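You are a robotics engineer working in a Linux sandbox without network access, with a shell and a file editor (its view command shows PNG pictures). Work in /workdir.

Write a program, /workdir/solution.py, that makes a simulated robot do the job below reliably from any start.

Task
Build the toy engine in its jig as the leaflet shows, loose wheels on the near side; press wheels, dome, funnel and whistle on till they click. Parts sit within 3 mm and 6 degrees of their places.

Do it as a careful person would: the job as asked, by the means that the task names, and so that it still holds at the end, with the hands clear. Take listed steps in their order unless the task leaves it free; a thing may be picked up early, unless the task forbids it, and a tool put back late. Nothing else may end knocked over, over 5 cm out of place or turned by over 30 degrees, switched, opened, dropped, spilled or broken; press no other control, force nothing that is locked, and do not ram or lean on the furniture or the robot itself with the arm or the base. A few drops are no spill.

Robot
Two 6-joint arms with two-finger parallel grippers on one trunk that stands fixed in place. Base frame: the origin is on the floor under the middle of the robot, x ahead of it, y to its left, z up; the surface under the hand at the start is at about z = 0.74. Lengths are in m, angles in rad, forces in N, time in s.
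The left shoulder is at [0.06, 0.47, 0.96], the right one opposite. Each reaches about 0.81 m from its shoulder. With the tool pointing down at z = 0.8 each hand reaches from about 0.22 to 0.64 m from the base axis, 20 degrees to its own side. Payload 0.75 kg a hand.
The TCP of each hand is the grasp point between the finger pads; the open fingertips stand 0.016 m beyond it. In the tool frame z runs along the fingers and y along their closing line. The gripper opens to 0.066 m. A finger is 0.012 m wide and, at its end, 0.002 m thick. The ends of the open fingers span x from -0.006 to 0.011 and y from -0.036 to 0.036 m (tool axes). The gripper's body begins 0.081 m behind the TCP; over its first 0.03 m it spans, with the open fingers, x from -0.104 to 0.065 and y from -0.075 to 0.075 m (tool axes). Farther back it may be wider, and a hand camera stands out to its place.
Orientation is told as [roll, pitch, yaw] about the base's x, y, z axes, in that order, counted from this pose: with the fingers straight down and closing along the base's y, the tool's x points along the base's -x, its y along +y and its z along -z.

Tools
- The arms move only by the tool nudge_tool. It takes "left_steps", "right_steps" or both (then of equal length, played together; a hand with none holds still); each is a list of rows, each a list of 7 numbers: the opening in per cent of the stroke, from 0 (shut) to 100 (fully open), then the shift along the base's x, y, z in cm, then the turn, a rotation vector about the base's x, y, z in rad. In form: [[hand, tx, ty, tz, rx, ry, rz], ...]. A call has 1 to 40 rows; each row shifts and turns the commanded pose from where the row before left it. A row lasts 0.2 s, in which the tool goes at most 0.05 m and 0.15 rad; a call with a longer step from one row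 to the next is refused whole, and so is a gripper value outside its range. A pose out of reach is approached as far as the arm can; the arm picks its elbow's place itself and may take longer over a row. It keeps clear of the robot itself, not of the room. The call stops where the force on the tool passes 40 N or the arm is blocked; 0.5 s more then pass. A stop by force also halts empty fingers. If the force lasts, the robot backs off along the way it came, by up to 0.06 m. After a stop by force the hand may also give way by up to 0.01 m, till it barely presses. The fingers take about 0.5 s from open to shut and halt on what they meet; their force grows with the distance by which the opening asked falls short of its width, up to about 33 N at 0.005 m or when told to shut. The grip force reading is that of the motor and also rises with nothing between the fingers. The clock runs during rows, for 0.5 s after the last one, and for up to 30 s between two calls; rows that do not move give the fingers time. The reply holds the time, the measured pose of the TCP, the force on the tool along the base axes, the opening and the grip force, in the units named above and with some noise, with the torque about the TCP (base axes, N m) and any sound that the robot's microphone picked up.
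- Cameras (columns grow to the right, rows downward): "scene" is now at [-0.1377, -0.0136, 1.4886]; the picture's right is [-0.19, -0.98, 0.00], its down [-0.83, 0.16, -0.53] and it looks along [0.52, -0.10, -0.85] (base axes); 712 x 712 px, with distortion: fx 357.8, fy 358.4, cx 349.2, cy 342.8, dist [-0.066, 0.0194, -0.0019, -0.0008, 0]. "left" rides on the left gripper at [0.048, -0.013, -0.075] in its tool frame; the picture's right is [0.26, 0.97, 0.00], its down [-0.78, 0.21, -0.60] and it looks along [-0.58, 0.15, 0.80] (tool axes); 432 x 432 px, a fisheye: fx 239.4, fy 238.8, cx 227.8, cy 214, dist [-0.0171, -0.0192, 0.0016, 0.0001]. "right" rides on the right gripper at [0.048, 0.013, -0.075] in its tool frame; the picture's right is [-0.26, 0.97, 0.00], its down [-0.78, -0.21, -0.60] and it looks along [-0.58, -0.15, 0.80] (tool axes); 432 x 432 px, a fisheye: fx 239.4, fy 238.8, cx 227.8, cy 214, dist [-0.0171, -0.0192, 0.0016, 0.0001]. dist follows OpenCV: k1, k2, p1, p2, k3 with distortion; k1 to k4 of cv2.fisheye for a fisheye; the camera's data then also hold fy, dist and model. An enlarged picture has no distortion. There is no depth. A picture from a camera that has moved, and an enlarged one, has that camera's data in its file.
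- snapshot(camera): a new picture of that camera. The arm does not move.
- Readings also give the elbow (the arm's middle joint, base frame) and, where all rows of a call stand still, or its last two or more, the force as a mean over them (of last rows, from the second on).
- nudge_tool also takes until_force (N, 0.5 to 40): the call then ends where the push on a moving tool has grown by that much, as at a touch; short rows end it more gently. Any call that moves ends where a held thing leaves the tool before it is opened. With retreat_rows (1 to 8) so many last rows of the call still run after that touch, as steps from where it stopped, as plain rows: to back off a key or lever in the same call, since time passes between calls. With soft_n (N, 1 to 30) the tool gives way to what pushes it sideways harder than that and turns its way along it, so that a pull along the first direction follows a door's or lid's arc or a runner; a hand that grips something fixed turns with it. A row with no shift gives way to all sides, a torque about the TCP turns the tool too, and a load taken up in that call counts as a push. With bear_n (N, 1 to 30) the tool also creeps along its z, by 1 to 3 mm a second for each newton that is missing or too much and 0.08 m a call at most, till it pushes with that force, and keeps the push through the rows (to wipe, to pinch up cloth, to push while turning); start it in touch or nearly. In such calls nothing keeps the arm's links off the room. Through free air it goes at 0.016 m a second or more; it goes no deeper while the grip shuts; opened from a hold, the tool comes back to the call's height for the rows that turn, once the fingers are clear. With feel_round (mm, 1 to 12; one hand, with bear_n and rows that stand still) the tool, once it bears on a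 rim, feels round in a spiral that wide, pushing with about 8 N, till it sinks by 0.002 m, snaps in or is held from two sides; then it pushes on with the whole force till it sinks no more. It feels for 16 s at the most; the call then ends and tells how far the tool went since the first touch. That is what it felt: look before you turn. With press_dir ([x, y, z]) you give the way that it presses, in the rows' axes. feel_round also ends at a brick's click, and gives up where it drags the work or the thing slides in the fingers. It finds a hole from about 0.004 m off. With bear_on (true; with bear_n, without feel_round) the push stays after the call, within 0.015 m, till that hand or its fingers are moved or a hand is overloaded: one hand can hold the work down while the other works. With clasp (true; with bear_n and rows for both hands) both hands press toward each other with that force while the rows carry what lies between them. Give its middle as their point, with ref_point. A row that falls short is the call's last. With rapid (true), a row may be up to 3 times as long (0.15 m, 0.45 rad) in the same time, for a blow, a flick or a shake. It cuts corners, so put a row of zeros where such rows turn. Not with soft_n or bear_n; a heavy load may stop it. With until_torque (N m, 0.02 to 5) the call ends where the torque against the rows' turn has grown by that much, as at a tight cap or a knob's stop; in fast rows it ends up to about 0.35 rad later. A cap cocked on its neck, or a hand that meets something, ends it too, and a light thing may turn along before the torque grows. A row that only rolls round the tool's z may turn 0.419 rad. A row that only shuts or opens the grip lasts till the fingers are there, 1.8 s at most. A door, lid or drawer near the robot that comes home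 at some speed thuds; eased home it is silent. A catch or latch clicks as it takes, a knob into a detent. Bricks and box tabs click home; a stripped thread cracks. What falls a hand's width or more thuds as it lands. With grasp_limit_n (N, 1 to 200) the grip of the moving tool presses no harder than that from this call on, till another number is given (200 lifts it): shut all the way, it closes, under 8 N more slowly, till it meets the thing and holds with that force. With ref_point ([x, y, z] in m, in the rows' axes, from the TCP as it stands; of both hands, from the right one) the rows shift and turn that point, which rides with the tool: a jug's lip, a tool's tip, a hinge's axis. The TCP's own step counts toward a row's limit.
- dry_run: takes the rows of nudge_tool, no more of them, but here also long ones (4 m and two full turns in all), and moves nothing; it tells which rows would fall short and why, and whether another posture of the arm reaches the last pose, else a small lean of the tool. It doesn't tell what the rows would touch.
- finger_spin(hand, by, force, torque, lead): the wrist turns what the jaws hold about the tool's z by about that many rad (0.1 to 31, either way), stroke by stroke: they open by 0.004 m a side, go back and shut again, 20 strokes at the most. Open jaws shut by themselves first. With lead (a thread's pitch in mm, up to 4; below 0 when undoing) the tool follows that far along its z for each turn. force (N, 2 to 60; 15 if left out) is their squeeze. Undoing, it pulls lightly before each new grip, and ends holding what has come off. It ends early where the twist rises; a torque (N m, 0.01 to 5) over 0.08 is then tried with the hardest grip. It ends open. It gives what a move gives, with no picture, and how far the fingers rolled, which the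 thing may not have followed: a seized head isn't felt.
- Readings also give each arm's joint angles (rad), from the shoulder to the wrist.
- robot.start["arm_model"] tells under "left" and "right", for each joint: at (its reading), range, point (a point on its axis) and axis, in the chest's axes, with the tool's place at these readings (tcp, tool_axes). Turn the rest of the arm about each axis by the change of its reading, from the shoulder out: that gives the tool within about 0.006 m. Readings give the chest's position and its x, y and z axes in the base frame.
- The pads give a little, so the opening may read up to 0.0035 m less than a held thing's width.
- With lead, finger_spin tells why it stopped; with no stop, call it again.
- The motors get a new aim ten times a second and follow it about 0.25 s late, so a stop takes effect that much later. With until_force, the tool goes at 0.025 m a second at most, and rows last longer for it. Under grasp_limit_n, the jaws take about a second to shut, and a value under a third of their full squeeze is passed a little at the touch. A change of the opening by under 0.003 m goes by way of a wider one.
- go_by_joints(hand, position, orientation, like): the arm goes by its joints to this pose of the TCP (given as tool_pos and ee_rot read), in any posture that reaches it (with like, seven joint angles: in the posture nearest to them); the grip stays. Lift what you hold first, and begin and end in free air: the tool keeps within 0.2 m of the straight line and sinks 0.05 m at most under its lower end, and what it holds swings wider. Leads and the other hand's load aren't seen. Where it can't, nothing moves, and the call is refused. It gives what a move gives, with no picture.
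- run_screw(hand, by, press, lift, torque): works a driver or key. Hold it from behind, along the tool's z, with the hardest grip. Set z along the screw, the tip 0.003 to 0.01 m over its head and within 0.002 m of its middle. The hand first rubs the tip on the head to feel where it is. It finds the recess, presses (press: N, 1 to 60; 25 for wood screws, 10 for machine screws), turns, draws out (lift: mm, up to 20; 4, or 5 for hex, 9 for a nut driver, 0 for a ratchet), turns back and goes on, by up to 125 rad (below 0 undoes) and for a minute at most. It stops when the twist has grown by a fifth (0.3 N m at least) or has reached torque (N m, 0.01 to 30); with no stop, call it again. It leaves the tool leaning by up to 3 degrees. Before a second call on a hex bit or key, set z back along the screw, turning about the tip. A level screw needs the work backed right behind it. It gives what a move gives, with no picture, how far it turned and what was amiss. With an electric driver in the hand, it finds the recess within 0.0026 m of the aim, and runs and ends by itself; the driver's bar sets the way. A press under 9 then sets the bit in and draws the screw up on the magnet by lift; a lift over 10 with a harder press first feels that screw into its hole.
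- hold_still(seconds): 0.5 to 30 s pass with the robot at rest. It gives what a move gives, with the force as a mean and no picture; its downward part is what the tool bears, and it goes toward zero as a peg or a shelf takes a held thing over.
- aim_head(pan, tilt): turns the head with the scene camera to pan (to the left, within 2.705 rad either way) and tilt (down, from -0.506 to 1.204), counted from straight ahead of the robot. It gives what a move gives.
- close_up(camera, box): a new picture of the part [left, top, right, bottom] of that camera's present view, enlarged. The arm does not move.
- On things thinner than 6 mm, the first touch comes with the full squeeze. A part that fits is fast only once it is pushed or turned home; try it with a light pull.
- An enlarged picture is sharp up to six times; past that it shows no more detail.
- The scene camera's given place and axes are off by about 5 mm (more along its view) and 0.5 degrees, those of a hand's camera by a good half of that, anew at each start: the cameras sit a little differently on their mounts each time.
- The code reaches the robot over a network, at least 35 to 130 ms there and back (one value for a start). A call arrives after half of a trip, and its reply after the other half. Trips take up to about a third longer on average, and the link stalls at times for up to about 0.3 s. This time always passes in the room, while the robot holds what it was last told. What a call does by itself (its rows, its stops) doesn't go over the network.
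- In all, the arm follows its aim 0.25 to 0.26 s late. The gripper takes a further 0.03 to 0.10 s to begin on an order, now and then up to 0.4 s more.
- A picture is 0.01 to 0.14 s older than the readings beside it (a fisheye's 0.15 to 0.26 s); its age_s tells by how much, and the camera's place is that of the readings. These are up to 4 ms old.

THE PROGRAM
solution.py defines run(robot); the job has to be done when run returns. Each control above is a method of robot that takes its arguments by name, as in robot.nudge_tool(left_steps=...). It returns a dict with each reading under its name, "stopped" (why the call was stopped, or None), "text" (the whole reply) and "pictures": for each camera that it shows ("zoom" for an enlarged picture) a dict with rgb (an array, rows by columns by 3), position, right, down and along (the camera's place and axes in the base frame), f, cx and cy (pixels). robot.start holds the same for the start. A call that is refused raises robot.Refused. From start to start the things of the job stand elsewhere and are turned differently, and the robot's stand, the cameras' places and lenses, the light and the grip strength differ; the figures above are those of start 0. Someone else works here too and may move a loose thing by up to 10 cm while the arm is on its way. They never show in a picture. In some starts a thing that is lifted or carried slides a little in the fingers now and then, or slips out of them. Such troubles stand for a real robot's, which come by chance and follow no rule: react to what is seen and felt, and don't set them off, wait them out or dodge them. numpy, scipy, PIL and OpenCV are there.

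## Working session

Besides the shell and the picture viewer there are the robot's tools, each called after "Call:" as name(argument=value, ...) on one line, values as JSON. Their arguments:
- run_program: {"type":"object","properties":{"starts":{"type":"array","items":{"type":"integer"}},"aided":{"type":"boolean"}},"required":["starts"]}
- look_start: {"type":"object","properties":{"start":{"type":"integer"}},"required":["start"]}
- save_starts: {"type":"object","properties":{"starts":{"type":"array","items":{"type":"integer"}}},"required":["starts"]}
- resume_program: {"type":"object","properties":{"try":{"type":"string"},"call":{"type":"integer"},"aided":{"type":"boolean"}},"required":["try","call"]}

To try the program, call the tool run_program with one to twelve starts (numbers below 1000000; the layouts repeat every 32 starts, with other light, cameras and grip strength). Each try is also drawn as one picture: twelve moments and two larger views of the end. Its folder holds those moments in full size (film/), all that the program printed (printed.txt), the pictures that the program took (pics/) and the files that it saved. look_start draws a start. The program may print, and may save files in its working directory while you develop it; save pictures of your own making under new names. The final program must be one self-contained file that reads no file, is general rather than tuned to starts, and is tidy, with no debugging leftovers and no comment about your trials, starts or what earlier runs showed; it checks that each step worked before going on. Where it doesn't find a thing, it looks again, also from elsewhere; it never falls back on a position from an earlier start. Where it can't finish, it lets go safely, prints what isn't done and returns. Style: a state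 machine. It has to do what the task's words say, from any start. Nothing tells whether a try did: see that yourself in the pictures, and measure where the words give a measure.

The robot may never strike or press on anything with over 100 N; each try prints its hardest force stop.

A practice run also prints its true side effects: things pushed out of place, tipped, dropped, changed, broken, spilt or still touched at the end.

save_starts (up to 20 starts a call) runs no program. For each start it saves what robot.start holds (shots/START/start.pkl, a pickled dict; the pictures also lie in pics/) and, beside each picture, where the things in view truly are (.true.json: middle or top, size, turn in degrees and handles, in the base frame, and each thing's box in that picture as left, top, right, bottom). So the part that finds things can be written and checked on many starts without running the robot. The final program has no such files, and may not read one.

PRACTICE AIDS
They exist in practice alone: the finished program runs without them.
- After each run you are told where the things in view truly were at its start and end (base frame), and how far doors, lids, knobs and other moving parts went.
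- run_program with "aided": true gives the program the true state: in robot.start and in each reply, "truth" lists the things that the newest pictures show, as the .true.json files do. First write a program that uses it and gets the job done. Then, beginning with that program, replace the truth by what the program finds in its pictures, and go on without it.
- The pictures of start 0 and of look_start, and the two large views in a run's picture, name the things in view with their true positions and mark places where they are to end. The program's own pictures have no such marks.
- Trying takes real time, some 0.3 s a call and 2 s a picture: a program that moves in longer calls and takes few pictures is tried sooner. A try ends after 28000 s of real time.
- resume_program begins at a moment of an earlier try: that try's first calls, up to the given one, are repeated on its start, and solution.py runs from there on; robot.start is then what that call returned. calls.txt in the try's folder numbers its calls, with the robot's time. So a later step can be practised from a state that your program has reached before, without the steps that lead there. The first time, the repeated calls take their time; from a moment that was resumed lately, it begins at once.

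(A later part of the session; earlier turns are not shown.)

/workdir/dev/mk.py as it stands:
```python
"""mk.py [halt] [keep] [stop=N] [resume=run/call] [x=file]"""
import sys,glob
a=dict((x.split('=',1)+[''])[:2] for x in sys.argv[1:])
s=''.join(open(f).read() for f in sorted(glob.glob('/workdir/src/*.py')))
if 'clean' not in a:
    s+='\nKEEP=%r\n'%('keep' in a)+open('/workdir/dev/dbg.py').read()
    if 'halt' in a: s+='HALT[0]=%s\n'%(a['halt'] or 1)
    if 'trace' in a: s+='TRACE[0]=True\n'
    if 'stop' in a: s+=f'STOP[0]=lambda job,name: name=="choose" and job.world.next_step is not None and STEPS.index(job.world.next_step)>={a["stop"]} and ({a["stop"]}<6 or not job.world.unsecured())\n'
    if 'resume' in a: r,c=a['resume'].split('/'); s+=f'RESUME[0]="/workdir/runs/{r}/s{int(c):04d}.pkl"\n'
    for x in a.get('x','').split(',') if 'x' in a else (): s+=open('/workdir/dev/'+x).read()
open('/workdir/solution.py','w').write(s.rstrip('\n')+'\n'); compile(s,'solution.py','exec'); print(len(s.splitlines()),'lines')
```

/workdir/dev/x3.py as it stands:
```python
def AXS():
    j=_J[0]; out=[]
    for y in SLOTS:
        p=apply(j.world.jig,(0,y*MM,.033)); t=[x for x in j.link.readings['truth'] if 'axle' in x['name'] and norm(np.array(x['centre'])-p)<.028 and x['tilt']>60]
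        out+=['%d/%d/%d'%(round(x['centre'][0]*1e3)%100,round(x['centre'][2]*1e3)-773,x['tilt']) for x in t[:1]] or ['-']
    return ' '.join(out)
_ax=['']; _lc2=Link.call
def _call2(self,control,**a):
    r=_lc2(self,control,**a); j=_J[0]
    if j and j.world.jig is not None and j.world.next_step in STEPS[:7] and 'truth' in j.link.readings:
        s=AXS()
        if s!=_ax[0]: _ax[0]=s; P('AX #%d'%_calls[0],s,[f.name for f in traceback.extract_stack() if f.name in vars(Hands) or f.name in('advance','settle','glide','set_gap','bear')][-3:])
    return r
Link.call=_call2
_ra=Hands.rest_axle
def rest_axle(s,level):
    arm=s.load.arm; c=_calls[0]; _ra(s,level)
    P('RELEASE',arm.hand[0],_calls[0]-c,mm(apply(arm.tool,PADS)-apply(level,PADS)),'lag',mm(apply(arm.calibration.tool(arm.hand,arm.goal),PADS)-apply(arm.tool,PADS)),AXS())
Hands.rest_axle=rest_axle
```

```bash
cd /workdir; cat src/j_job.py src/f_world.py
```

```text
# ----------------------------------------------------------------------------- the job

SETBACKS_A_STEP = 8
PINCH_FORCES = ((12, 9), (18, 14), (22, 16))


class Job:
    """The state machine: each state does one thing, checks it, and returns the next state."""

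    def __init__(self, robot):
        self.link, self.world = Link(robot), World()
        calibration = Calibration(np.array([0.48, 0, TABLE + 0.04]))
        self.arms = [Arm(self.link, hand, calibration) for hand in HANDS]
        self.eyes = Eyes(self.link, self.world)
        self.hands = Hands(self.link, self.eyes, self.arms, self.world)
        self.plan, self.unsure, self.setbacks = None, False, Counter()

    def run(self, state):
        while state:
            try:
                state = state()
            except Trouble as trouble:
                print(f"Setback: {trouble}.")
                self.setbacks[self.world.next_step] += 1
                state = self.recover if self.setbacks[self.world.next_step] <= SETBACKS_A_STEP else self.give_up

    def start(self):
        """Clears the view and finds the jig, turning the head if need be, and then the parts."""
        for arm in self.arms:
            arm.swing(arm.reach(PARKING[arm.hand]))
        for pan in (None, 0.0, 0.3, -0.3):
            if pan is not None:
                self.link.call("aim_head", pan=pan, tilt=1.0)
            if self.eyes.find_jig():
                self.eyes.survey(fallen=False)
                return self.calibrate
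        self.world.jig = None
        raise Trouble("the jig is not to be seen")

    def calibrate(self):
        for arm in self.arms[::-1]:
            if arm not in self.hands.calibrated:
                self.hands.calibrate(arm)
        self.hands.sweep(fallen=False)
        return self.choose

    def choose(self):
        world, step = self.world, self.world.next_step
        if len(self.hands.calibrated) < len(self.arms):
            return self.calibrate
        if self.unsure:
            return self.survey
        if world.unsecured() and not any(map(world.lacks, STEPS[:6])):
            return self.press
        if step is None:
            return self.finish
        self.plan = (step is STEPS[0] or step.kind is PLATE) and plan_ahead(world, self.arms, step) or plan_step(world, self.arms, step)
        if not self.plan:
            raise Trouble(f"there is no way to fit {step}")
        return self.pick

    def pick(self):
        if not self.hands.grasp(self.plan.thing, self.plan.pick):
            return self.choose
        if self.plan.raked:
            return self.rake
        self.hands.withdraw()
        return self.fit if self.plan.step else self.set_down

    def set_down(self):
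        self.hands.set_down(self.plan.put)
        return self.choose

    def rake(self):
        self.hands.rake(self.plan)
        return self.survey

    def fit(self):
        (self.hands.thread if self.plan.step.kind is WHEEL else self.hands.fit)(self.plan.step, self.plan.put)
        return self.inspect

    def inspect(self):
        self.hands.inspect(self.plan.thing)
        return self.choose

    def press(self):
        """Presses home a part that has not clicked or is not right down, harder at each try."""
        thing = self.world.unsecured()[0]
        thing.presses += 1
        if thing.kind is WHEEL:
            self.hands.push_flush(self.world.in_line(AXLE, thing.step))
            self.hands.pinch(thing, *PINCH_FORCES[min(thing.presses, len(PINCH_FORCES)) - 1])
        else:
            self.hands.push_down(thing)
        if not thing.home and thing.presses > 1:
            raise Trouble(f"{thing.step} does not go home")
        return self.choose

    def survey(self):
        self.hands.park()
        self.eyes.survey(fallen=True)
        self.hands.sweep(fallen=True)
        self.unsure = False
        return self.choose

    def recover(self):
        """Backs the hand out, and puts down what it still holds."""
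        if self.world.jig is None:
            return self.start
        self.unsure = True
        self.hands.unload()
        return self.choose

    def finish(self):
        self.hands.park()
        view = self.eyes.engine_view(self.eyes.head_view())
        unseen = [str(thing.step) for thing in self.world.things if thing.kind in (WHEEL, *CAPS) and not self.eyes.sight_seated(view, thing)]
        print("The engine is built." if not unseen else f"All is fitted, but the last picture does not confirm {', '.join(unseen)}.")

    def give_up(self):
        """Lets go safely and tells what is not done."""
        for action in (self.hands.unload, self.hands.unload, self.hands.park) if self.world.jig is not None else ():
            with contextlib.suppress(Trouble):
                action()
        print("Not done:", ", ".join(str(step) for step in STEPS if self.world.lacks(step) or not self.world.part_of(step).home))


def run(robot):
    job = Job(robot)
    job.run(job.start)
# ----------------------------------------------------------------------------- the table

class Thing:
    """One part, where it is believed to be.

    On the engine it has the step that put it there, and it is home once it has clicked or is known to be right down."""

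    def __init__(self, kind, place, step=None):
        self.kind, self.pose, self.step, self.home, self.relays, self.presses = kind, place, step, False, 0, 0

    @property
    def bodies(self):
        return self.kind.bodies(self.pose)

    @property
    def middle(self):
        return apply(self.pose, self.kind.middle)

    @property
    def upright(self):
        return (abs(self.pose[2, 2]) if self.kind.flips else self.pose[2, 2]) > 0.95


class World:
    """The jig, the leaflet and the parts that have been found."""

    def __init__(self):
        self.jig, self.leaflet, self.things = None, None, []

    def fixtures(self):
        leaflet = [] if self.leaflet is None else [Body(LEAFLET, self.leaflet, "white")]
        return [Body(STAND, np.eye(4), "black")] + leaflet

    def engine(self, without=None):
        return [Body(JIG, self.jig, "wood")] + [body for thing in self.things if thing.step and thing is not without
                                                for body in thing.bodies]

    def engine_before(self, step):
        """The engine as it will stand when a step's turn has come."""
        return [Body(JIG, self.jig, "wood")] + [body for done in STEPS[:STEPS.index(step)] for body in done.kind.bodies(self.jig @ done.place)]

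    def part_of(self, step):
        return next((thing for thing in self.things if thing.step is step), None)

    def in_line(self, kind, step):
        """The part of a kind that is on the engine in line with a step's place."""
        return first(thing for thing in self.things if thing.kind is kind and thing.step and thing.step.y == step.y)

    @property
    def next_step(self):
        return next(filter(self.lacks, STEPS), None)

    def lacks(self, step):
        return self.part_of(step) is None

    def loose_things(self):
        return [thing for thing in self.things if not thing.step]

    def unsecured(self):
        """The parts on the engine that are not home yet, axles last."""
        return sorted((thing for thing in self.things if thing.step and not thing.home), key=lambda thing: (thing.kind is AXLE, abs(thing.step.y)))

    def loose(self, without=None):
        return [body for thing in self.loose_things() if thing is not without for body in thing.bodies]

    def bodies(self, without=None):
        return self.fixtures() + self.engine(without) + self.loose(without)

    def missing(self):
        """The kinds of the parts that have not been found, one entry a part."""
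        return list((Counter(step.kind for step in STEPS) - Counter(thing.kind for thing in self.things)).elements())

    def mat_points(self):
        return self.jig[:3, 3] + np.mgrid[-0.2:0.2:0.008, -0.55:0.55:0.008, 0:1].reshape(3, -1).T


class Ground:
    """Views from one eye, laid flat on a stretch of the table, in which parts are found by their colours."""

    STEP = 1.5 * MM

    def __init__(self, views, low, high, known):
        self.views, self.eye, self.low = views, views[0].eye, np.asarray(low, float)
        rows, columns = np.mgrid[low[0]:high[0]:self.STEP, low[1]:high[1]:self.STEP]
        grid = np.stack([rows, columns, np.full(rows.shape, TABLE)], -1)
        self.open = np.zeros(rows.shape, np.uint8)
        self.chances = {colour: np.zeros(rows.shape, np.float32) for colour in COLOURS[1:]}
        for view in views:
            pixels = view.project(grid)
            fresh = view.shows(pixels, 2) & (self.open == 0)
            self.open[fresh] = 1
            for colour, chance in self.chances.items():
                chance[fresh] = sample(view.chance(colour), pixels[fresh])
        self.guesses = {}
        self.cover(known)

    def cells(self, points):
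        """The column and row on which the eye sees each point."""
        drop = np.maximum(self.eye[2] - points[:, 2:], 0.01)
        return ((self.eye + (points - self.eye) * (self.eye[2] - TABLE) / drop)[:, :2] - self.low)[:, ::-1] / self.STEP

    def paint(self, canvas, body, value, origin=(0, 0)):
        for corners in body.shape.corners:
            outline = cv2.convexHull(((self.cells(apply(body.pose, corners)) - origin) * 8).round().astype(np.int32))
            cv2.fillConvexPoly(canvas, outline, value, shift=3)

    def cover(self, bodies):
        """Leaves out what these bodies hide."""
        hidden = np.zeros_like(self.open)
        for body in bodies:
            self.paint(hidden, body, 1)
        self.open &= 1 - cv2.dilate(hidden, np.ones((3, 3), np.uint8))

    def hidden(self, thing):
        """Whether most of a part would not show."""
        mask = np.zeros_like(self.open)
        for body in thing.bodies:
            self.paint(mask, body, 1)
        return (mask & self.open).sum() <= 0.5 * mask.sum()

    def patches(self, colour):
        mask = cv2.morphologyEx((self.chances[colour] > 0.5) * self.open, cv2.MORPH_OPEN, np.ones((3, 3), np.uint8))
        return [tuple(stats) for stats in cv2.connectedComponentsWithStats(mask)[2][1:] if 35 < stats[4] < 30000]

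    def fit(self, kind, place, patch):
        """Slides the part's silhouette over a patch. Gives the area explained, its share of the whole, and the pose."""
        cells = self.cells(apply(place, kind.corners))
        origin = np.floor(cells.min(0)) - 4
        labels = np.zeros((np.ceil(cells.max(0)) + 5 - origin).astype(int)[::-1], np.uint8)
        for label, body in enumerate(kind.bodies(place), 1):
            self.paint(labels, body, label, origin)
        around = cv2.dilate(labels, np.ones((7, 7), np.uint8)).astype(bool) & (labels == 0)
        margin = np.maximum(np.array(labels.shape[::-1]) - patch[2:4], 0) + 5
        corner, size = np.array(patch[:2]) - margin, np.array(patch[2:4]) + 2 * margin

        def window(image):
            return cv2.warpAffine(image, np.c_[np.eye(2), -corner], tuple(map(int, size)), flags=cv2.INTER_NEAREST)

        def slide(image, template):
            return cv2.matchTemplate(image, template.astype(np.float32), cv2.TM_CCORR)

        seen = window(self.open).astype(np.float32)
        gain = -slide(seen * window(self.chances[kind.colour]), around)
        for label, (_, colour) in enumerate(kind.pieces, 1):
            gain += slide(seen * (1.7 * window(self.chances[colour]) - 0.7), labels == label)
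        _, best, _, at = cv2.minMaxLoc(gain)
        share = best / max(slide(seen, labels > 0)[at[::-1]], 0.5 * np.count_nonzero(labels))
        nearer = 1 - kind.height / 2 / (self.eye[2] - TABLE)
        return best, share, shifted(place, np.r_[(corner + at - origin)[::-1] * self.STEP * nearer, 0])

    def guess(self, kind, patch, fallen):
        if (kind, patch, fallen) not in self.guesses:
            centre = np.r_[self.low + (np.array(patch[:2]) + np.array(patch[2:4]) / 2)[::-1] * self.STEP, TABLE]
            centre[:2] += (self.eye - centre)[:2] * kind.height / 2 / (self.eye[2] - TABLE)
            count = 6 if kind is CAB else 30 if kind is PLATE else 12
            turns = [(0, [0] if kind.round else np.arange(count) * 2 * np.pi / kind.turns / count)]
            turns += [(rest, np.arange(24) * np.pi / 12) for rest in range(1, len(kind.rests) if fallen else 0)]
            fits = [self.fit(kind, pose(centre, rot(Z * yaw)) @ kind.rests[rest], patch) for rest, yaws in turns for yaw in yaws]
            self.guesses[kind, patch, fallen] = self.fit(kind, max(fits, key=lambda fit: fit[0])[2], patch)
        return self.guesses[kind, patch, fallen]

    def match(self, thing, hiders):
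        views = [view for view in self.views if view.shows(view.project(thing.middle), -20)]
        return Match(views or self.views, thing.bodies, hiders, thing.middle, spread_of((3 * MM, 3 * MM, 0), (0, 0, 0.1)))

    def confirms(self, thing, hiders):
        """Whether a part still lies where it was."""
        match = self.match(thing, hiders)
        return match.score > 0.62 and np.abs(match.amounts).max() < 2.5

    def find(self, kinds, hiders, fallen=False):
        """The parts of these kinds that show, best explained first, each confirmed by its edges."""
        kinds, found, refused = list(kinds), [], set()
        while True:
            guesses = [(*self.guess(kind, patch, fallen), kind, patch) for kind in dict.fromkeys(kinds)
                       for patch in self.patches(kind.colour) if (kind, patch) not in refused]
            guesses = [guess for guess in guesses if guess[1] > 0.3]
            if not guesses:
                return found
            _, _, place, kind, patch = max(guesses, key=lambda guess: guess[0] * guess[1])
            thing = Thing(kind, place)
            match = self.match(thing, hiders + [body for other in found for body in other.bodies])
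            if match.score < 0.62:
                refused.add((kind, patch))
                continue
            thing.pose = match.motion @ place
            found.append(thing)
            kinds.remove(kind)
            self.cover(thing.bodies)
```

```bash
cd /workdir; cat src/g_plan.py
```

```text
# ----------------------------------------------------------------------------- planning

PARKING = {hand: pose((0.25, side * 0.55, 1.12), DOWN) for hand, side in zip(HANDS, (1, -1))}
LEANS = (0, 12, 24, 30, 36, 45, 54, 63, 78, 90, 102, 117, 126, 135, 145, 160, 180)
BACK = pose(-Z * 0.03)
LIFT = 0.04
FOREARM_CLUSTER = Cluster([Body(Shape().box((-35, 35), (-35, 35), (-300, 0)), np.eye(4))])


def hand_bodies(tool, gap):
    return finger_bodies(tool, gap) + [Body(PALM, tool)]


@functools.cache
def hand_cluster(gap_in_mm):
    return Cluster(hand_bodies(np.eye(4), gap_in_mm * MM))


@functools.cache
def finger_cluster(side):
    return Cluster([Body(FINGERS[side], np.eye(4))])


@functools.cache
def part_cluster(kind):
    return Cluster(kind.bodies(np.eye(4)))


HAND_CORNERS = hand_cluster(50).corners[ConvexHull(hand_cluster(50).corners).vertices]


class Grasp:
    """Where the hand is in a part's frame, how wide it is on its way there, and how wide once it lets go."""

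    def __init__(self, tool, width, opening, lean=0.0, cost=0.0):
        self.tool, self.width, self.opening, self.lean, self.cost = tool, width, opening, lean, cost
        self.release = min(opening, max(width + 4 * MM, opening - 7 * MM))

    @property
    def sliding(self):
        """The same grasp where the table bears the part's weight."""
        return Grasp(self.tool, self.width, self.opening, self.lean)

    def slid(self, tool):
        return Grasp(tool, self.width, self.opening, self.lean, self.cost)


def grasp_at(kind, grip, lean, skew=0.0, roll=0.0):
    """A grip taken with the hand leaning about the closing line; None unless just the pads touch the part."""
    part, across = part_cluster(kind), np.cross(grip.closing, Z)
    askew = rot(Z * skew) @ rot(across * roll)
    closing, along = askew @ grip.closing, askew @ rot(grip.closing * lean) @ -Z
    turn = np.c_[np.cross(closing, along), closing, along]
    point = grip.point(lean) + Z * (len(grip.band) - 1) * grip.width / 2 * abs(np.tan(roll))
    tool = pose(point - turn @ (PAD_MIDDLE, 0, FINGERTIP - grip.depth), turn)

    def clear(gap, back):
        return part.clearance(hand_cluster(round(gap / MM)), tool @ pose(-Z * back), 0.01) > 1.4 * MM

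    def touches(side):
        return part.clearance(finger_cluster(side), shifted(tool, Z * 2 * MM) @ pose(Y * side * (grip.width / 2 - 3 * MM)), 0.01) < 0

    openings = np.minimum(grip.width + np.array([11, 18, 25]) * MM, FULL_GAP)
    opening = next((gap for gap in openings if all(clear(gap - 2 * MM, back) for back in (0, 0.008, 0.018, 0.03))), None)
    if opening and (all(map(touches, FINGERS)) if skew or roll else clear(grip.width + 4 * MM, 0)):
        return Grasp(tool, grip.width, opening, lean, grip.cost + 3 * np.hypot(skew, roll))


@functools.cache
def grasps_of(kind):
    leans = {side * lean for lean in LEANS for side in (1, -1) if lean < (110 if kind.flips else 180)} | {0 if kind.flips else 180}
    rolls = (0, 18 * DEG, -18 * DEG) if kind in (BOILER, SMOKEBOX) else (0,)
    return list(filter(None, (grasp_at(kind, grip, lean * DEG, 0, roll) for grip in kind.grips for lean in sorted(leans) for roll in rolls
                              if not roll or grip.closing is Y)))


@functools.cache
def askew_grasps_of(kind):
    """Grasps that are not square to the part's faces: good enough to fetch it from the edge of the reach."""
    skews, rolls = ((0, 9, -9), (0, 5.5, -5.5)) if kind is PLATE else ((0, 14, -14, 26, -26), (0, 10, -10, 24, -24))
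    angles = itertools.product((24, -24, 36, -36, 45, -45, 54, -54), skews[:1 if kind.round else None], rolls)
    return list(filter(None, (grasp_at(kind, grip, *np.radians(turns)) for turns in angles for grip in kind.grips
                              if 0 < np.hypot(*turns[1:]) < 30)))


def strain(q):
    """A cost for postures near the joints' limits or with a stretched elbow; infinite out of reach."""
    room = np.minimum(q - JOINT_RANGE[0], JOINT_RANGE[1] - q) - (0.12, 0.025, 0.27, 0.12, 0.1, 0.12)
    cost = (np.maximum(0, 1 - room / (0.3, 0.12, 0.5, 0.8, 0.35, 0.6)) ** 2) @ (1, 1, 4, 1, 1.5, 1)
    return np.where((room > 0).all(-1), cost + 0.05 * np.abs(q[..., 5]), np.inf)


def lean_costs(tools):
    """A cost for a leaning hand; infinite where it lies nearly flat or touches the table."""
    lean = np.arccos(np.clip(-tools[..., 2, 2], -1, 1))
    height = (tools[..., 2, :3] @ HAND_CORNERS.T).min(-1) + tools[..., 2, 3] - TABLE
    return np.where((lean < 72 * DEG) & (height > 1.1 * MM), (lean / 0.8) ** 2, np.inf)


def posture_costs(arm, tools, lift):
    """What poses of the hand cost on a bare table, if it also has to get to where the lift takes it."""
    costs = lean_costs(tools)
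    possible = np.isfinite(costs)
    costs[possible] += np.maximum(strain(arm.reach(tools[possible])), 0.5 * strain(arm.reach(pose(lift) @ tools[possible])))
    return costs


class Choice:
    """A pose of a part at which an arm can hold it with a grasp."""

    def __init__(self, cost, arm, grasp, place):
        self.cost, self.arm, self.grasp, self.place = cost, arm, grasp, place
        self.tool = place @ grasp.tool


class Options:
    """The ways to hold a part at one of some poses, by pairs of an arm and a grasp.

    Each pair has a cheap lower bound on its cost; its clearance is only worked out when asked for."""

    def __init__(self, planner, pairs, places, lift, fitting):
        self.planner, self.pairs, self.places, self.lift, self.fitting = planner, pairs, places, lift, fitting
        self.costs = np.array([[grasp.cost / 2] * len(places) for _, grasp in pairs])
        for arm in planner.arms:
            if own := [k for k, pair in enumerate(pairs) if pair[0] is arm]:
                self.costs[own] += posture_costs(arm, places @ np.array([[pairs[k][1].tool] for k in own]), lift)
        self.bounds, self.choices = self.costs.min(1), {}

    def sweep(self, choice):
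        """The hand's gap and its poses at the part, on its way back, and on its way in from the side."""
        tools = [choice.tool, choice.tool @ BACK] + ([] if self.lift[2] else [shifted(choice.tool, self.lift)])
        return choice.grasp.release if self.fitting else choice.grasp.opening, tools

    def best(self, k):
        if k not in self.choices:
            (arm, grasp), best = self.pairs[k], Choice(np.inf, *self.pairs[k], self.places[0])
            for i in np.argsort(self.costs[k]):
                if self.costs[k, i] >= best.cost:
                    break
                choice = Choice(self.costs[k, i], arm, grasp, self.places[i])
                choice.cost += self.planner.crowding(arm, *self.sweep(choice))
                best = min(best, choice, key=lambda option: option.cost)
            self.choices[k] = best
        return self.choices[k]

    def ranked(self, count, extra=0.0):
        """The best few choices, each with its cost plus the extra one of its pair."""
        found, extra = [], np.broadcast_to(extra, self.bounds.shape)
        for k in np.argsort(self.bounds + extra):
            if self.bounds[k] + extra[k] >= (found[count - 1][0] if len(found) >= count else np.inf):
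                break
            if np.isfinite(self.best(k).cost):
                found = sorted(found + [(self.best(k).cost + extra[k], k)])
        return [self.best(k) for _, k in found[:count]]

    def least(self):
        return min([choice.cost for choice in self.ranked(1)], default=np.inf)

    def takes(self, kind, rest):
        """The best few choices with which the part could be set down in a rest."""
        tools = pose(Z * TABLE) @ rest @ kind.symmetries @ np.array([[grasp.tool] for _, grasp in self.pairs])
        return self.ranked(10, lean_costs(tools).min(1))


class Plan:
    """A part is to be picked and then fitted for a step, or slid against a part that is to be raked out, or else set down."""

    def __init__(self, cost, thing, pick, put, step=None, raked=None):
        self.cost, self.thing, self.pick, self.put, self.step, self.raked = cost, thing, pick, put, step, raked


def cheapest(options):
    return min((option for option in options if option and np.isfinite(option.cost)), key=lambda option: option.cost, default=None)


class Planner:
    """Chooses grasps, places and ways among some bodies that stand on the table."""

    def __init__(self, world, arms, bodies):
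        self.world, self.arms, self.obstacles = world, arms, Cluster(bodies)

    def clearance(self, arm, cluster, q, limit):
        """How far the hand and the forearm keep from things, and how high the hand's lowest point is."""
        tool = arm.calibration.tool(arm.hand, q)
        forearm = pose(tool[:3, 3] - tool[:3, 2] * HAND_LENGTH, about_z(q[0]) @ about_y(q[1] + q[2]))
        room = self.obstacles.clearance(cluster, tool, limit)
        if forearm[2, 3] < TABLE + 0.3:
            room = min(room, self.obstacles.clearance(FOREARM_CLUSTER, forearm, limit))
        return room, (cluster.corners @ tool[2, :3]).min() + tool[2, 3] - TABLE

    def crowding(self, arm, gap, tools):
        """What it costs that things come near the hand in these poses; infinite if they touch."""
        room = 0.01
        for q in arm.reach(np.array(tools)):
            room = self.clearance(arm, hand_cluster(round(gap / MM)), q, room)[0] if np.isfinite(q).all() else 0
            if room < 0.8 * MM:
                return np.inf
        return 3 * (1 - room / 0.01) ** 3

    def picks(self, kind, place, pairs=None):
        return Options(self, pairs or list(itertools.product(self.arms, grasps_of(kind))), place @ kind.symmetries, Z * LIFT, False)

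    def fetches(self, thing):
        """The picks for setting a part down elsewhere: square ones, or askew ones if there is no other way."""
        picks = self.picks(thing.kind, thing.pose)
        if picks.least() > 6 and (askew := askew_grasps_of(thing.kind)):
            return self.picks(thing.kind, thing.pose, picks.pairs + list(itertools.product(self.arms, askew)))
        return picks

    def fits(self, step, pairs=None):
        pairs = pairs or list(itertools.product(self.arms, grasps_of(step.kind)))
        places = pose(Z * step.short) @ self.world.jig @ step.place @ step.kind.symmetries
        options = Options(self, pairs, places, step.entry * (step.catches[0] + 0.012 - step.short), True)
        if step.kind is WHEEL:
            options.bounds += [0 if 20 * DEG < grasp.lean < 40 * DEG else np.inf for _, grasp in pairs]
        return options

    def spots(self, kind, rest):
        """Poses at which a part can be set down clear of everything else, and what their crowding costs."""
        grid = self.world.jig[:3, 3] + np.mgrid[-0.2:0.2:0.02, -0.45:0.46:0.025, 0:1].reshape(3, -1).T
        radius = np.linalg.norm(apply(rest, kind.corners)[:, :2], axis=1).max()
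        room = np.min([self.obstacles.distances(grid + Z * height) for height in (0.004, 0.11)], axis=0) - radius
        turns = [pose(rotation=rot(Z * yaw)) @ rest for yaw in np.arange(12) * np.pi / 6]
        turns = turns[:1] if kind.round and abs(rest[2, 2]) > 0.99 else turns
        free = np.flatnonzero((room > (-0.07 if kind is PLATE else 0.018)) & (grid[:, 0] > 0.25))
        free = free[::len(free) * len(turns) // 2500 + 1]
        return (np.array([pose(grid[k]) @ turn for k in free for turn in turns]).reshape(-1, 4, 4),
                np.repeat(2 * (1 - room[free].clip(0, 0.07) / 0.07) ** 2, len(turns)))

    def relay(self, thing, takes, onward, rest):
        """A plan that sets the part down in a rest with one of the takes, where one of the onward choices gets at it."""
        kind, legs = thing.kind, [takes] + ([onward] if onward else [])
        spots, crowding = self.spots(kind, rest)
        if not takes or not len(spots):
            return None
        places = spots[:, None] @ kind.symmetries
        bounds = [np.array([end.cost + posture_costs(end.arm, places @ end.grasp.tool, Z * LIFT).min(1) for end in leg]) for leg in legs]
        totals, best = crowding + sum(bound.min(0) for bound in bounds), None
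        roomy = (k for k in np.argsort(totals) if np.isfinite(totals[k]) and self.room(kind, spots[k]) > 0.014)
        for k in itertools.islice(roomy, 50):
            if best and totals[k] > best.cost - 0.1:
                break
            ways = [cheapest(Plan(leg[i].cost + at.cost, thing, leg[i], at) for i in np.argsort(bound[:, k])[:2]
                             for at in self.picks(kind, spots[k], [(leg[i].arm, leg[i].grasp)]).ranked(1))
                    for leg, bound in zip(legs, bounds)]
            if all(ways):
                best = cheapest([best, Plan(crowding[k] + sum(way.cost for way in ways), thing, ways[0].pick, ways[0].put)])
        return best

    def direct(self, thing, puts, step=None):
        """The best plan that puts the part in place with the grasp that picks it."""
        picks, best = self.picks(thing.kind, thing.pose), None
        for k in np.argsort(picks.bounds + puts.bounds):
            if picks.bounds[k] + puts.bounds[k] >= (best.cost if best else np.inf):
                break
            if np.isfinite(picks.best(k).cost):
                best = cheapest([best, Plan(picks.best(k).cost + puts.best(k).cost, thing, picks.best(k), puts.best(k), step)])
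        return best

    def room(self, kind, place):
        """How far a part at a pose keeps from things; none if its middle is too near the table's edge."""
        x, y, _ = apply(place, kind.middle) - self.world.jig[:3, 3]
        return self.obstacles.clearance(part_cluster(kind), place, 0.02) if abs(x) < 0.21 and abs(y) < 0.5 else -1.0

    def strokes(self, plate, start, thing, margin):
        """Plans that slide the footplate lengthwise from a pose, so that its end pushes a part to where it can be picked."""
        ahead = apply(inv(start), thing.middle)
        direction, pairs = start[:3, 0] * np.sign(ahead[0]), [(arm, grasp.sliding) for arm in self.arms for grasp in grasps_of(PLATE)]
        gap = ((apply(thing.pose, thing.kind.corners) - start[:3, 3]) @ direction).min() - PLATE.corners[:, 0].max()
        shorter = np.inf
        for push in np.arange(0.04, 0.25, 0.025) if abs(ahead[1]) < 0.024 and -2 * MM < gap < 0.08 else ():
            moved, stroke = shifted(thing.pose, direction * push), direction * (gap + push)
            if min(self.room(PLATE, start), self.room(PLATE, shifted(start, stroke))) < margin or self.room(thing.kind, moved) < 2 * MM:
                return
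            ends = Options(self, pairs, shifted(start, stroke) @ PLATE.symmetries, -stroke, False).ranked(1)
            if not ends:
                return
            end, fetch = ends[0], self.picks(thing.kind, moved).least()
            yield Plan(end.cost + 0.7 * fetch + 0.3 * min(shorter, 8) + 40 * abs(ahead[1]), plate,
                       Choice(end.cost, end.arm, end.grasp, shifted(end.place, -stroke)), end, raked=thing)
            shorter = fetch

    def detour(self, thing, puts):
        """The best plan that sets the part down on the way to its place, upright if one move can do that."""
        kind, picks, onward = thing.kind, self.fetches(thing), puts.ranked(6)
        rests = kind.rests[:1] + [rest for rest in kind.rests[1:] if not thing.upright and abs(rest[2, 2] - thing.pose[2, 2]) > 0.5]
        for targets, rest in itertools.product((onward, []), rests) if onward else ():
            if relay := self.relay(thing, picks.takes(kind, rest), targets, rest):
                relay.cost += 2 + 3 * thing.relays + (0 if targets else 20)
                return relay
        return None

    def pinches(self, step):
        """The best way to pinch a wheelset: one fingertip on top of the far wheel, the other at the near hub."""
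        choices = []
        for arm, lean, side in itertools.product(self.arms, np.arange(-35, 36, 5) * DEG, (1, -1)):
            turn = rot(X * lean) @ rot(-Y * 19.5 * DEG) @ rot(Z * side * np.pi / 2) @ DOWN
            tip = np.array([PAD_MIDDLE, np.sign(turn[0, 1]) * FULL_GAP / 2, FINGERTIP])
            tread = self.world.jig @ pose((0.025, step.y, AXLE_HEIGHT * MM), rot(X * lean)) @ pose(Z * 0.022)
            tool = pose(tread[:3, 3] - self.world.jig[:3, :3] @ turn @ tip, self.world.jig[:3, :3] @ turn)
            cost = posture_costs(arm, tool[None], tread[:3, 2] * 0.03)[0] + (lean / 0.6) ** 2
            if np.isfinite(cost):
                cost += self.crowding(arm, FULL_GAP, [tool, shifted(tool, tread[:3, 2] * 0.025)])
                choices.append(Choice(cost, arm, Grasp(inv(tread) @ tool, FULL_GAP, FULL_GAP), tread))
        return cheapest(choices)

    def pokes(self, thing, hub, radius, stroke):
        """The best pose in which the shut fingers end a stroke against a part, with their tips at a radius above a hub."""
        part, options, best = Cluster(thing.bodies), [], None
        for arm, lean, tilt, quarter in itertools.product(self.arms, np.arange(-36, 37, 12) * DEG, np.arange(0, 37, 12) * DEG, range(4)):
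            leaning = self.world.jig[:3, :3] @ rot(X * lean)
            turn = leaning @ rot(-Y * tilt) @ rot(Z * quarter * np.pi / 2) @ DOWN
            tool = pose(hub + leaning[:, 2] * radius - turn @ PADS, turn)
            options.append((posture_costs(arm, tool[None], Z * 0.03)[0], arm, tool))
        for cost, arm, tool in sorted(options, key=lambda option: option[0]):
            if cost >= (best.cost if best else np.inf):
                break
            backs = (back for back in np.arange(0, 0.012, 0.5 * MM)
                     if part.clearance(hand_cluster(0), shifted(tool, -unit(stroke) * back), 0.01) > 0)
            if (back := next(backs, None)) is not None:
                end = shifted(tool, -unit(stroke) * back)
                cost += (back / 0.005) ** 2 + self.crowding(arm, 0, [end, shifted(end, -stroke), shifted(end, Z * 0.03 - stroke)])
                best = cheapest([best, Choice(cost, arm, Grasp(np.eye(4), 0, 0), end)])
        return best

    def raised(self, arm, cluster, q, level):
        """The posture in which the hand's lowest point is up at a level, drawn in as far as the reach needs."""
        tool = arm.calibration.tool(arm.hand, q)
        lift = Z * max(0, level - self.clearance(arm, cluster, q, 0)[1])
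        inward = unit((SHOULDERS[arm.hand] - tool[:3, 3] + tool[:3, 2] * HAND_LENGTH) * (1, 1, 0))
        options = arm.reach(np.array([shifted(tool, lift + inward * pull) for pull in np.arange(0, 0.25, 0.01)]))
        return next((option for option in options if option[2] > min(q[2], 0.55)), q + (0, -2 * lift[2], 0, 0, 0, 0))

    def route(self, arm, cluster, goal, margin):
        """Postures that lead the hand to the goal over everything in between."""
        ends = [(arm.calibration.tool(arm.hand, q)[:3, 3], self.clearance(arm, cluster, q, margin)[0]) for q in (arm.q, goal)]

        def shortfall(q):
            place = arm.calibration.tool(arm.hand, q)[:3, 3]
            room, height = self.clearance(arm, cluster, q, margin)
            return min([margin] + [room + 0.2 * norm(place - end) for end, room in ends]) - min(room, height + 0.01) - 2 * MM

        routes = []
        for level in (0.085, 0.13, 0.18, 0.23, 0.29):
            knots = [arm.q] + [self.raised(arm, cluster, q, level) for q in (arm.q, goal)] + [goal]
            path = [q for a, b in zip(knots, knots[1:]) for q in np.linspace(a, b, int(norm((b - a) * (5, 5, 4, 2, 2, 1)) / 0.15) + 2)]
            routes.append((max(map(shortfall, path)), knots[1:]))
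            if routes[-1][0] <= 0:
                break
        return min(routes, key=lambda route: route[0])[1]


def plan_step(world, arms, step):
    """The next thing to do for a step: fit a part, bring one into reach, or clear away what is in the way."""
    planners = {thing: Planner(world, arms, world.bodies(thing)) for thing in world.loose_things() if thing.kind is step.kind}
    best = cheapest(planner.direct(thing, planner.fits(step), step) for thing, planner in planners.items())
    for thing, planner in planners.items():
        if not best or best.cost > planner.picks(thing.kind, thing.pose).least() + planner.fits(step).least() + 3:
            best = cheapest([best, planner.detour(thing, planner.fits(step))])
    bare = Planner(world, arms, world.fixtures() + world.engine())
    for thing, planner in planners.items():
        for options in (lambda among: among.fits(step), lambda among: among.fetches(thing))[:1 if best else 2]:
            free = options(bare)
            if options(planner).least() > free.least() + 2.5:
                gap, tools = free.sweep(free.ranked(1)[0])
                if plan := plan_clearing(world, arms, [thing], [body for tool in tools for body in hand_bodies(tool, gap)]):
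                    return plan
    return best or first(plan_raking(world, arms, thing) for thing in planners if bare.fetches(thing).least() > 8)


def in_the_way(world, spared, sweep):
    """The loose parts that some bodies would touch."""
    cluster = Cluster(sweep)
    return [thing for thing in world.loose_things() if thing not in spared
            and cluster.clearance(part_cluster(thing.kind), thing.pose, 0.01) < 4 * MM]


def plan_clearing(world, arms, spared, sweep):
    """A plan that takes a loose part out of the way of some bodies."""
    shadow = [Body(body.shape, shifted(body.pose, -Z * drop)) for body in sweep for drop in (0, 0.04)]
    return first(plan_removal(world, arms, thing, shadow) for thing in in_the_way(world, spared, sweep) if thing.relays < 3)


def plan_removal(world, arms, thing, shunned=()):
    """A plan that sets a part down where it is in nobody's way and can be picked when its turn comes."""
    picks, step = Planner(world, arms, world.bodies(thing)).fetches(thing), last_step(thing.kind)
    onward = Planner(world, arms, world.fixtures() + world.engine_before(step)).fits(step).ranked(6)
    apron = [Body(APRON, world.jig)] if any(map(world.lacks, STEPS[:6])) else []
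    later = Planner(world, arms, world.bodies(thing) + world.engine_before(step) + apron + list(shunned))
    return first(later.relay(thing, picks.takes(thing.kind, rest), targets, rest) for rest in thing.kind.rests for targets in (onward, []))


def plan_unloading(world, arms, thing, take):
    """A plan that sets down a held part: so that it stands if that can be done, or else just as it hangs."""
    planner, hanging = Planner(world, arms, world.bodies(thing)), thing.kind.resting(thing.pose)
    rests = thing.kind.rests + [shifted(hanging, Z * height) for height in (0, 0.008, 0.02)]
    return first(planner.relay(thing, [take], [], rest) for rest in rests)


def plan_raking(world, arms, thing):
    """The next thing to do so that the footplate pushes a part out of where no hand gets at it."""
    plate = first(other for other in world.loose_things() if other.kind is PLATE and other is not thing and other.upright)
    if not plate or thing.relays > 3:
        return None
    bare = Planner(world, arms, world.fixtures() + world.engine())
    stuck = [other for other in world.loose_things() if other is thing or bare.fetches(other).least() > 8]
    crowded = Planner(world, arms, world.fixtures() + world.engine() + [body for other in stuck for body in other.bodies])
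    plans = [(plan.cost - 3, True, plan) for plan in bare.strokes(plate, plate.pose, thing, 2 * MM)]
    for side, turn, aside in itertools.product((1, -1), np.arange(-36, 37, 12) * DEG, (0, 0.016, -0.016)):
        line = pose(np.r_[thing.middle[:2], TABLE], rot(Z * (side * np.pi / 2 + turn)))
        starts = (line @ pose((-back, aside, 0)) for back in np.arange(0.14, 0.24, 0.01))
        if (start := next((start for start in starts if crowded.room(PLATE, start) > 0.008), None)) is not None:
            plans += [(plan.cost, False, plan) for plan in bare.strokes(plate, start, thing, 0.007)]
    ranking = []
    for cost, ready, plan in sorted((row for row in plans if np.isfinite(row[0])), key=lambda row: row[0])[:40]:
        strokes = np.linspace(0, plan.put.place[:3, 3] - plan.pick.place[:3, 3], 5)
        sweep = [body for stroke in strokes for body in hand_bodies(shifted(plan.pick.tool, stroke), FULL_GAP)
                 + PLATE.bodies(shifted(plan.pick.place, stroke)) + thing.kind.bodies(shifted(thing.pose, stroke))]
        blockers = in_the_way(world, stuck + [plate], sweep)
        ranking.append((cost + 1.5 * len(blockers), ready, plan, sweep if blockers else None))
    planner = Planner(world, arms, world.bodies(plate))
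    return first(plan_clearing(world, arms, stuck + [plate], sweep) if sweep else plan if ready
                 else first(way(plate, planner.picks(PLATE, plan.pick.place)) for way in (planner.direct, planner.detour))
                 for _, ready, plan, sweep in sorted(ranking, key=lambda row: row[0])[:12])


def plan_ahead(world, arms, step):
    """A plan that fetches a part from where the growing engine would shut it in, while the footplate is still at hand."""
    now = Planner(world, arms, world.fixtures() + world.engine())
    for thing in world.loose_things():
        if thing.kind is not step.kind and thing.relays < 3:
            later = Planner(world, arms, world.fixtures() + world.engine_before(last_step(thing.kind))).picks(thing.kind, thing.pose).least()
            if later > 2 and later > min(now.picks(thing.kind, thing.pose).least() + 2, 8):
                plan = plan_removal(world, arms, thing) if later > 8 or not thing.relays else None
                if plan := plan or later > 8 and step.kind is PLATE and plan_raking(world, arms, thing):
                    return plan
    return None
```

```bash
cd /workdir; nproc; free -g | head -2; python3 dev/mk.py halt=4 stop=7 x=x2.py,x3.py; cat dev/log.sh dev/sum.sh dev/plan_test.py; cat src/h_eyes.py
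```

```text
2
               total        used        free      shared  buff/cache   available
Mem:               3           0           3           0           0           3
2513 lines
#!/bin/bash
# log.sh run [from-pattern] : compact log
grep -v '^      f' /workdir/runs/$1/o.txt | awk -v pat="${2:-PLAN}" '$0~pat{p=1} p' | sed 's/  */ /g; s/\[ /[/g' | cut -c1-${3:-170}
#!/bin/bash
for d in /workdir/runs/$1_start*; do echo "== $(basename $d): $(grep -c 'INSPECT' $d/o.txt) fits; $(grep 'END' $d/o.txt | sed 's/  */ /g')"; grep -E 'TROUBLE|Traceback|Error|engine is built' $d/o.txt | sed 's/  */ /g' | cut -c1-200 | head -${2:-8}; done
exec(open('/workdir/dev/lib.py').read())
def layouts():
    S,W=pickle.load(open('/workdir/tmp/col.pkl','rb')); W=dict(W)
    for f in sorted(glob.glob('/workdir/runs/*/world.pkl')): W[int(f.split('/')[-2].split('start')[1])%32]=pickle.load(open(f,'rb'))
    return W
def fake_arms(jig):
    cal=Calibration(jig[:3,3]); arms=[]
    for h in HANDS:
        a=Arm.__new__(Arm); a.hand=h; a.calibration=cal; a.q=a.goal=a.reach(PARKING[h]); arms.append(a)
    return arms
def world_of(st):
    W=layouts(); w=World(); w.jig=W[st][0]; w.leaflet=W[st][1]; w.things=[Thing(kind_of(n),p) for n,p in W[st][2]]; return w
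def lean(c): return round(np.degrees(np.arccos(-c.tool[2,2])))
def why(w,arms,t,step):
    pl=Planner(w,arms,w.bodies(t)); picks,fits=pl.fetches(t),pl.fits(step)
    return f'[at {t.middle[:2]} picks {np.isfinite(picks.bounds).sum()}/{len(picks.ranked(3))} fits {np.isfinite(fits.bounds).sum()}/{len(fits.ranked(3))}]'
def simulate(w,arms):
    out=[]
    for step in STEPS:
        if step.kind is KEEPER and step.y>0:
            for s in STEPS[3:6]:
                c=Planner(w,arms,w.fixtures()+w.loose()+[b for t in w.things if t.step and t.step.y!=s.y for b in t.bodies]+[Body(JIG,w.jig)]).pinches(s)
                out.append('PINCH NOPLAN' if c is None else f'pinch {c.arm.hand[0]}{lean(c)} {c.cost:.1f}')
        for n in range(12):
            c=[t for t in w.things if t.kind is step.kind and not t.step]
            if not c: out.append(step.kind.name+' none'); break
            t0=time.time(); ahead=plan_ahead(w,arms,step) if step in (STEPS[0],STEPS[6],STEPS[11]) else None; p=ahead or plan_step(w,arms,step)
            if p is None or n==11: t=c[0]; out.append(f'{step} NOPLAN '+why(w,arms,t,step)); t.step=step; t.pose=w.jig@step.place; break
            t=p.thing
            out.append(f'{t.kind.name[:3]} {p.pick.arm.hand[0]}{lean(p.pick)}>{lean(p.put)} {p.pick.cost:.1f}+{p.put.cost:.1f}'+('' if p.step else f' RAKE {p.raked.kind.name} {mm(p.put.place[:2,3]-p.pick.place[:2,3]).round()}' if p.raked else ' AHEAD' if ahead else ' REL' if t.kind is step.kind else ' CLEAR')+(' %.0fs'%(time.time()-t0) if time.time()-t0>4 else ''))
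            if p.step: t.step=step; t.pose=w.jig@step.place; break
            if p.raked:
                d=p.put.place[:3,3]-p.pick.place[:3,3]; u=unit(d); front=(p.put.place[:3,3]@u)+.12
                for o in sorted(w.loose_things(),key=lambda o:o.middle@u):
                    r=o.middle-p.pick.place[:3,3]; cs=apply(o.pose,o.kind.corners)@u
                    if o is not t and r@u>0 and abs(np.cross(u,r)[2])<.04 and cs.min()<front: k=front-cs.min(); o.pose=shifted(o.pose,u*k); front=cs.max()+k
                p.raked.relays+=1
            else: t.pose=p.put.place; t.relays+=1
    return out
if __name__=='__main__':
  t0=time.time(); print({k.name:len(grasps_of(k)) for k in KINDS},'%.1fs'%(time.time()-t0))
  for st in map(int,sys.argv[1:]):
    w=world_of(st); arms=fake_arms(w.jig); t0=time.time(); out=simulate(w,arms)
    print(st,w.jig[:2,3],'%.0fs'%(time.time()-t0),'rel',sum('REL' in o for o in out),'ahead',sum('AHEAD' in o for o in out),'clear',sum('CLEAR' in o for o in out),'; '.join(o for o in out if 'NOPLAN' in o or 'RAKE' in o or 'CLEAR' in o or 'AHEAD' in o or 'none' in o or max(map(float,__import__('re').findall(r'\d+\.\d',o)))>3.5) if os.environ.get('Q') else '; '.join(out),flush=True)
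# ----------------------------------------------------------------------------- seeing

class Bore:
    """A wheel seen so closely that it hides everything but what shows through its hole."""

    colour, margin = "wood", 0.0

    def __init__(self, place):
        self.pose = place

    def hides(self, eye, points, skin=0):
        eye, points = apply(inv(self.pose), eye), apply(inv(self.pose), points)
        crossings = [eye + (points - eye) * ((depth - eye[2]) / (points - eye)[:, 2:]).clip(0, 1) for depth in (0.7 * MM, 11.3 * MM)]
        return np.linalg.norm(np.array(crossings)[..., :2], axis=-1).max(0) > 4.15 * MM


class Eyes:
    """Keeps the world up to date with the head camera and the hands' cameras."""

    def __init__(self, link, world):
        self.link, self.world, self.mats = link, world, {}

    def head_view(self):
        view = View(self.link.call("snapshot", camera="scene")["pictures"]["scene"])
        view.balance(self.world.mat_points())
        return view

    def enlarged(self, camera, whole, point, radius):
        """A camera's enlarged view of a ball about a point."""
        half = np.clip(whole.focal[0] * radius / norm(point - whole.eye), 36, whole.size.min() / 2)
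        u, v = whole.project(point).clip(half, whole.size - half)
        box = [int(u - half), int(v - half), int(u + half), int(v + half)]
        view = View(self.link.call("close_up", camera=camera, box=box)["pictures"]["zoom"])
        view.pose, view.mat, view.fingers = whole.pose @ inv(whole.given) @ view.pose, whole.mat, whole.fingers
        if camera == "scene":
            view.balance(self.world.mat_points(), whole.mat)
        return view

    def find_jig(self):
        """Finds the jig where the head looks, and the leaflet behind it. Tells whether the jig was there."""
        world, ahead = self.world, 0.7 * self.link.readings["head pan, tilt"][0]
        world.jig = pose((0.48, ahead, TABLE))
        whole = self.head_view()
        for offset in (0, 0.08, -0.08, 0.18, -0.18):
            world.jig = pose((0.48, ahead + offset, TABLE))
            world.jig = Match([whole], world.engine(), [], world.jig[:3, 3], spread_of((0.05, 0.05, 0), (0, 0, 0.03))).motion @ world.jig
            close = self.enlarged("scene", whole, world.jig[:3, 3] + Z * 0.05, 0.19)
            match = Match([close], world.engine(), [], world.jig[:3, 3], spread_of((0.005, 0.005, 0), (0, 0, 0.02)))
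            if match.score > 0.6:
                world.jig = match.motion @ world.jig
                break
        else:
            return False
        guesses = [shifted(world.jig, np.array([x, y, 0])) for x in (0.2, 0.3) for y in (-0.07, 0.07)]
        matches = [(Match([whole], [Body(LEAFLET, guess, "white")], world.engine(), guess[:3, 3],
                          spread_of((0.04, 0.04, 0), (0, 0, 0.15))), guess) for guess in guesses]
        match, guess = max(matches, key=lambda pair: pair[0].score)
        world.leaflet = match.motion @ guess
        return True

    def survey(self, fallen):
        """Checks each loose part with the head camera, and looks for those that are not where they were."""
        world, whole, jig = self.world, self.head_view(), self.world.jig[:3, 3]
        if fallen:
            self.review(whole)
        views = [self.enlarged("scene", whole, np.array([x, jig[1] + y, TABLE]), radius)
                 for x, radius in ((0.63, 0.25), (0.36, 0.26)) for y in (0, 0.38, -0.38)]
        ground = Ground(views, jig[:2] - (0.245, 0.62), jig[:2] + (0.37, 0.62), world.fixtures() + world.engine())
        unseen = [thing for thing in world.loose_things() if ground.hidden(thing)]
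        gone = [thing for thing in world.loose_things() if thing not in unseen and not ground.confirms(thing, world.bodies(thing))]
        world.things = [thing for thing in world.things if thing not in gone + unseen]
        ground.cover(world.loose())
        for thing in ground.find(world.missing(), world.bodies(), fallen):
            thing.relays = max([other.relays for other in gone if other.kind is thing.kind], default=0)
            world.things.append(thing)
        for thing in unseen:
            if thing.kind in world.missing() and all(norm(thing.middle - other.middle) > 0.02 for other in world.things):
                world.things.append(thing)

    def engine_view(self, whole):
        """The head camera's enlarged view of the engine, laid onto the jig."""
        world = self.world
        view = self.enlarged("scene", whole, world.jig[:3, 3] + Z * 0.07, 0.15)
        match = Match([view], world.engine()[:1], world.engine()[1:] + world.loose(), world.jig[:3, 3] + Z * 0.04, spread_of(4 * MM, 0.008))
        if match.score > 0.5:
            view.pose = inv(match.motion) @ view.pose
        return view

    def review(self, whole):
        """Sees whether the parts that are not home are still on the engine, and whether a lost one fell into its place."""
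        world, step, view = self.world, self.world.next_step, self.engine_view(whole)
        if step and step.kind in world.missing():
            world.things.append(Thing(step.kind, world.jig @ step.place, step))
        for thing in world.unsecured():
            if not (thing.kind is AXLE and world.in_line(WHEEL, thing.step) or self.sight_seated(view, thing)):
                world.things.remove(thing)

    def hand_view(self, arm):
        self.link.call("hold_still", seconds=0.5)
        arm.read()
        view = View(self.link.call("snapshot", camera=arm.hand)["pictures"][arm.hand])
        view.ride(arm)
        view.balance(self.world.mat_points(), self.mats.get(arm.hand))
        self.mats[arm.hand] = view.mat
        return view

    def sight_engine(self, arm, view, without=None):
        """Matches the engine and learns from it. Gives the motion from where it is believed to be to where it is seen."""
        doubt = 2 * arm.calibration.camera_doubt(arm.hand, arm.q) + np.diag(np.repeat([0.8 * MM, 0.003], 3) ** 2)
        match = Match([view], self.world.engine(without), view.fingers + self.world.loose() + (without.bodies if without else []),
                      view.eye, np.linalg.cholesky(doubt))
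        if match.score < 0.55 or match.count < 40:
            return None
        seen = inv(match.motion) @ view.pose
        arm.calibration.add_sighting(arm.hand, arm.q, seen, match.covariance)
        view.ride(arm)
        return view.pose @ inv(seen)

    @staticmethod
    def sight_fingers(arm, view):
        """Learns the camera's mount from how it sees the fingers."""
        view.pose = arm.calibration.mount(arm.hand)
        match = Match([view], finger_bodies(np.eye(4), arm.gap), [], view.eye, spread_of(3 * MM, 0.005))
        if match.score > 0.6:
            arm.calibration.add_mount(arm.hand, inv(match.motion) @ view.pose, match.covariance)

    def locate(self, view, thing, spread, least=0.62, farthest=np.inf):
        """Matches a part where it is believed to be. Tells whether it was there."""
        match = Match([view], thing.bodies, view.fingers + self.world.bodies(thing), thing.middle, spread)
        if match.score < least or match.count < 12 or np.abs(match.amounts).max() > farthest:
            return False
        thing.pose = match.motion @ thing.pose
        return True

    def sight_seated(self, view, thing):
        """Matches a part on the engine, in its place or short of it. Tells whether it was there."""
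        if thing.kind is AXLE:
            return self.sight_axle(view, thing, 0.55 if view.fisheye else 0.68)
        place, entry = self.world.jig @ thing.step.place, self.world.jig[:3, :3] @ thing.step.entry
        spreads = [(2, 0.6, 0.8)] if thing.kind is WHEEL else [(0.8, 0.6, 1.5), (0.8, 0.6, 7)]
        seen = any(self.locate(view, thing, spread_of(np.array(spread) * MM, 0), 0.6, farthest=3.5) for spread in spreads)
        thing.pose = shifted(thing.pose, np.cross(entry, np.cross(entry, thing.middle - apply(place, thing.kind.middle))))
        return seen

    def locate_loose(self, arm, view, thing, shift, turn):
        height = np.sqrt(arm.calibration.camera_doubt(arm.hand, arm.q)[2, 2] + (0.5 * MM) ** 2)
        return self.locate(view, thing, spread_of((shift, shift, height), (0, 0, 0 if thing.kind.round and thing.upright else turn)))

    def search(self, view, point, radius, kinds, fallen, without=None):
        """The parts of some kinds that a hand's view shows about a point, beside those that are known."""
        known = view.fingers + self.world.bodies(without)
        return Ground([view], point[:2] - radius, point[:2] + radius, known).find(kinds, known, fallen)

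    def sight_held(self, view, load):
        """Matches the part in the fingers, as it was taken or as it has slid since. Tells whether it was there."""
        tool, kind = load.arm.tool, load.thing.kind
        place = tool @ inv(load.taken)

        def match(slide, swing, tilt):
            spread = np.kron(np.eye(2), tool[:3, :3]) @ spread_of((slide, 0.4 * MM, slide), (tilt, swing, tilt))
            if kind is AXLE:
                spread[:3] -= 0.9 * np.outer(place[:3, 2], place[:3, 2]) @ spread[:3]
            return Match([view], kind.bodies(place), view.fingers + self.world.bodies(load.thing),
                         apply(tool, (PAD_MIDDLE, 0, FINGERTIP - 3 * MM)), spread, plain=kind is AXLE)

        least, steady = 0.45 if kind is AXLE else 0.6, match(0.5 * MM, 0.008, 0.005)
        slid = max((match(*sizes) for sizes in ((1.5 * MM, 0.03, 0.015), (5 * MM, 0.2, 0.02))),
                   key=lambda option: option.score) if steady.score < 0.85 else steady
        best = slid if slid.score > (steady.score + 0.15 if steady.score > least else least + 0.05) else steady
        if best.score > (least if kind is AXLE or best is not steady else 0.85):
            load.hold = inv(best.motion @ place) @ tool
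            load.taken = load.taken if best is steady else load.hold
        return best.score > least

    def sight_axle(self, view, axle, least):
        """Matches an axle's shaft in its slot, where it tips over the chassis' far edge. Tells whether it was there."""
        motions = np.array([[0.6 * MM, 0, 0, 0, 0, 0], [0.7 * MM, 0, 0, 0, 0.045, 0], [0, 0.4 * MM, 0, 0, 0, 0],
                            [0, 0, 0, 0, 0, 0.01], [0, 0, 0.2 * MM, 0, 0, 0]]).T
        match = Match([view], axle.bodies[1:], view.fingers + self.world.bodies(axle),
                      apply(self.world.jig, (0.02, axle.step.y, 0.028)), np.kron(np.eye(2), self.world.jig[:3, :3]) @ motions, plain=True)
        if match.score > least:
            axle.pose = match.motion @ axle.pose
        return match.score > least

    def sight_through_wheel(self, load, axle):
        """Matches the held wheel's hole and the axle's end that shows in it. Tells whether that end was there."""
        view = self.enlarged(load.arm.hand, self.hand_view(load.arm), apply(load.place, WHEEL.middle), 0.013)
        hole = Match([view], [Body(WHEEL_FACE, load.place, "red")], [], load.place[:3, 3], spread_of(0.6 * MM, 0), plain=True)
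        if hole.score > 0.5:
            load.hold = inv(hole.motion @ load.place) @ load.arm.tool
        end = Match([view], axle.bodies[1:], [Bore(load.place)], apply(axle.pose, Z * AXLE.height),
                    spread_of((0.2 * MM, 0.8 * MM, 1.2 * MM), 0), plain=True)
        if end.score > 0.4:
            axle.pose = end.motion @ axle.pose
        return end.score > 0.4
```

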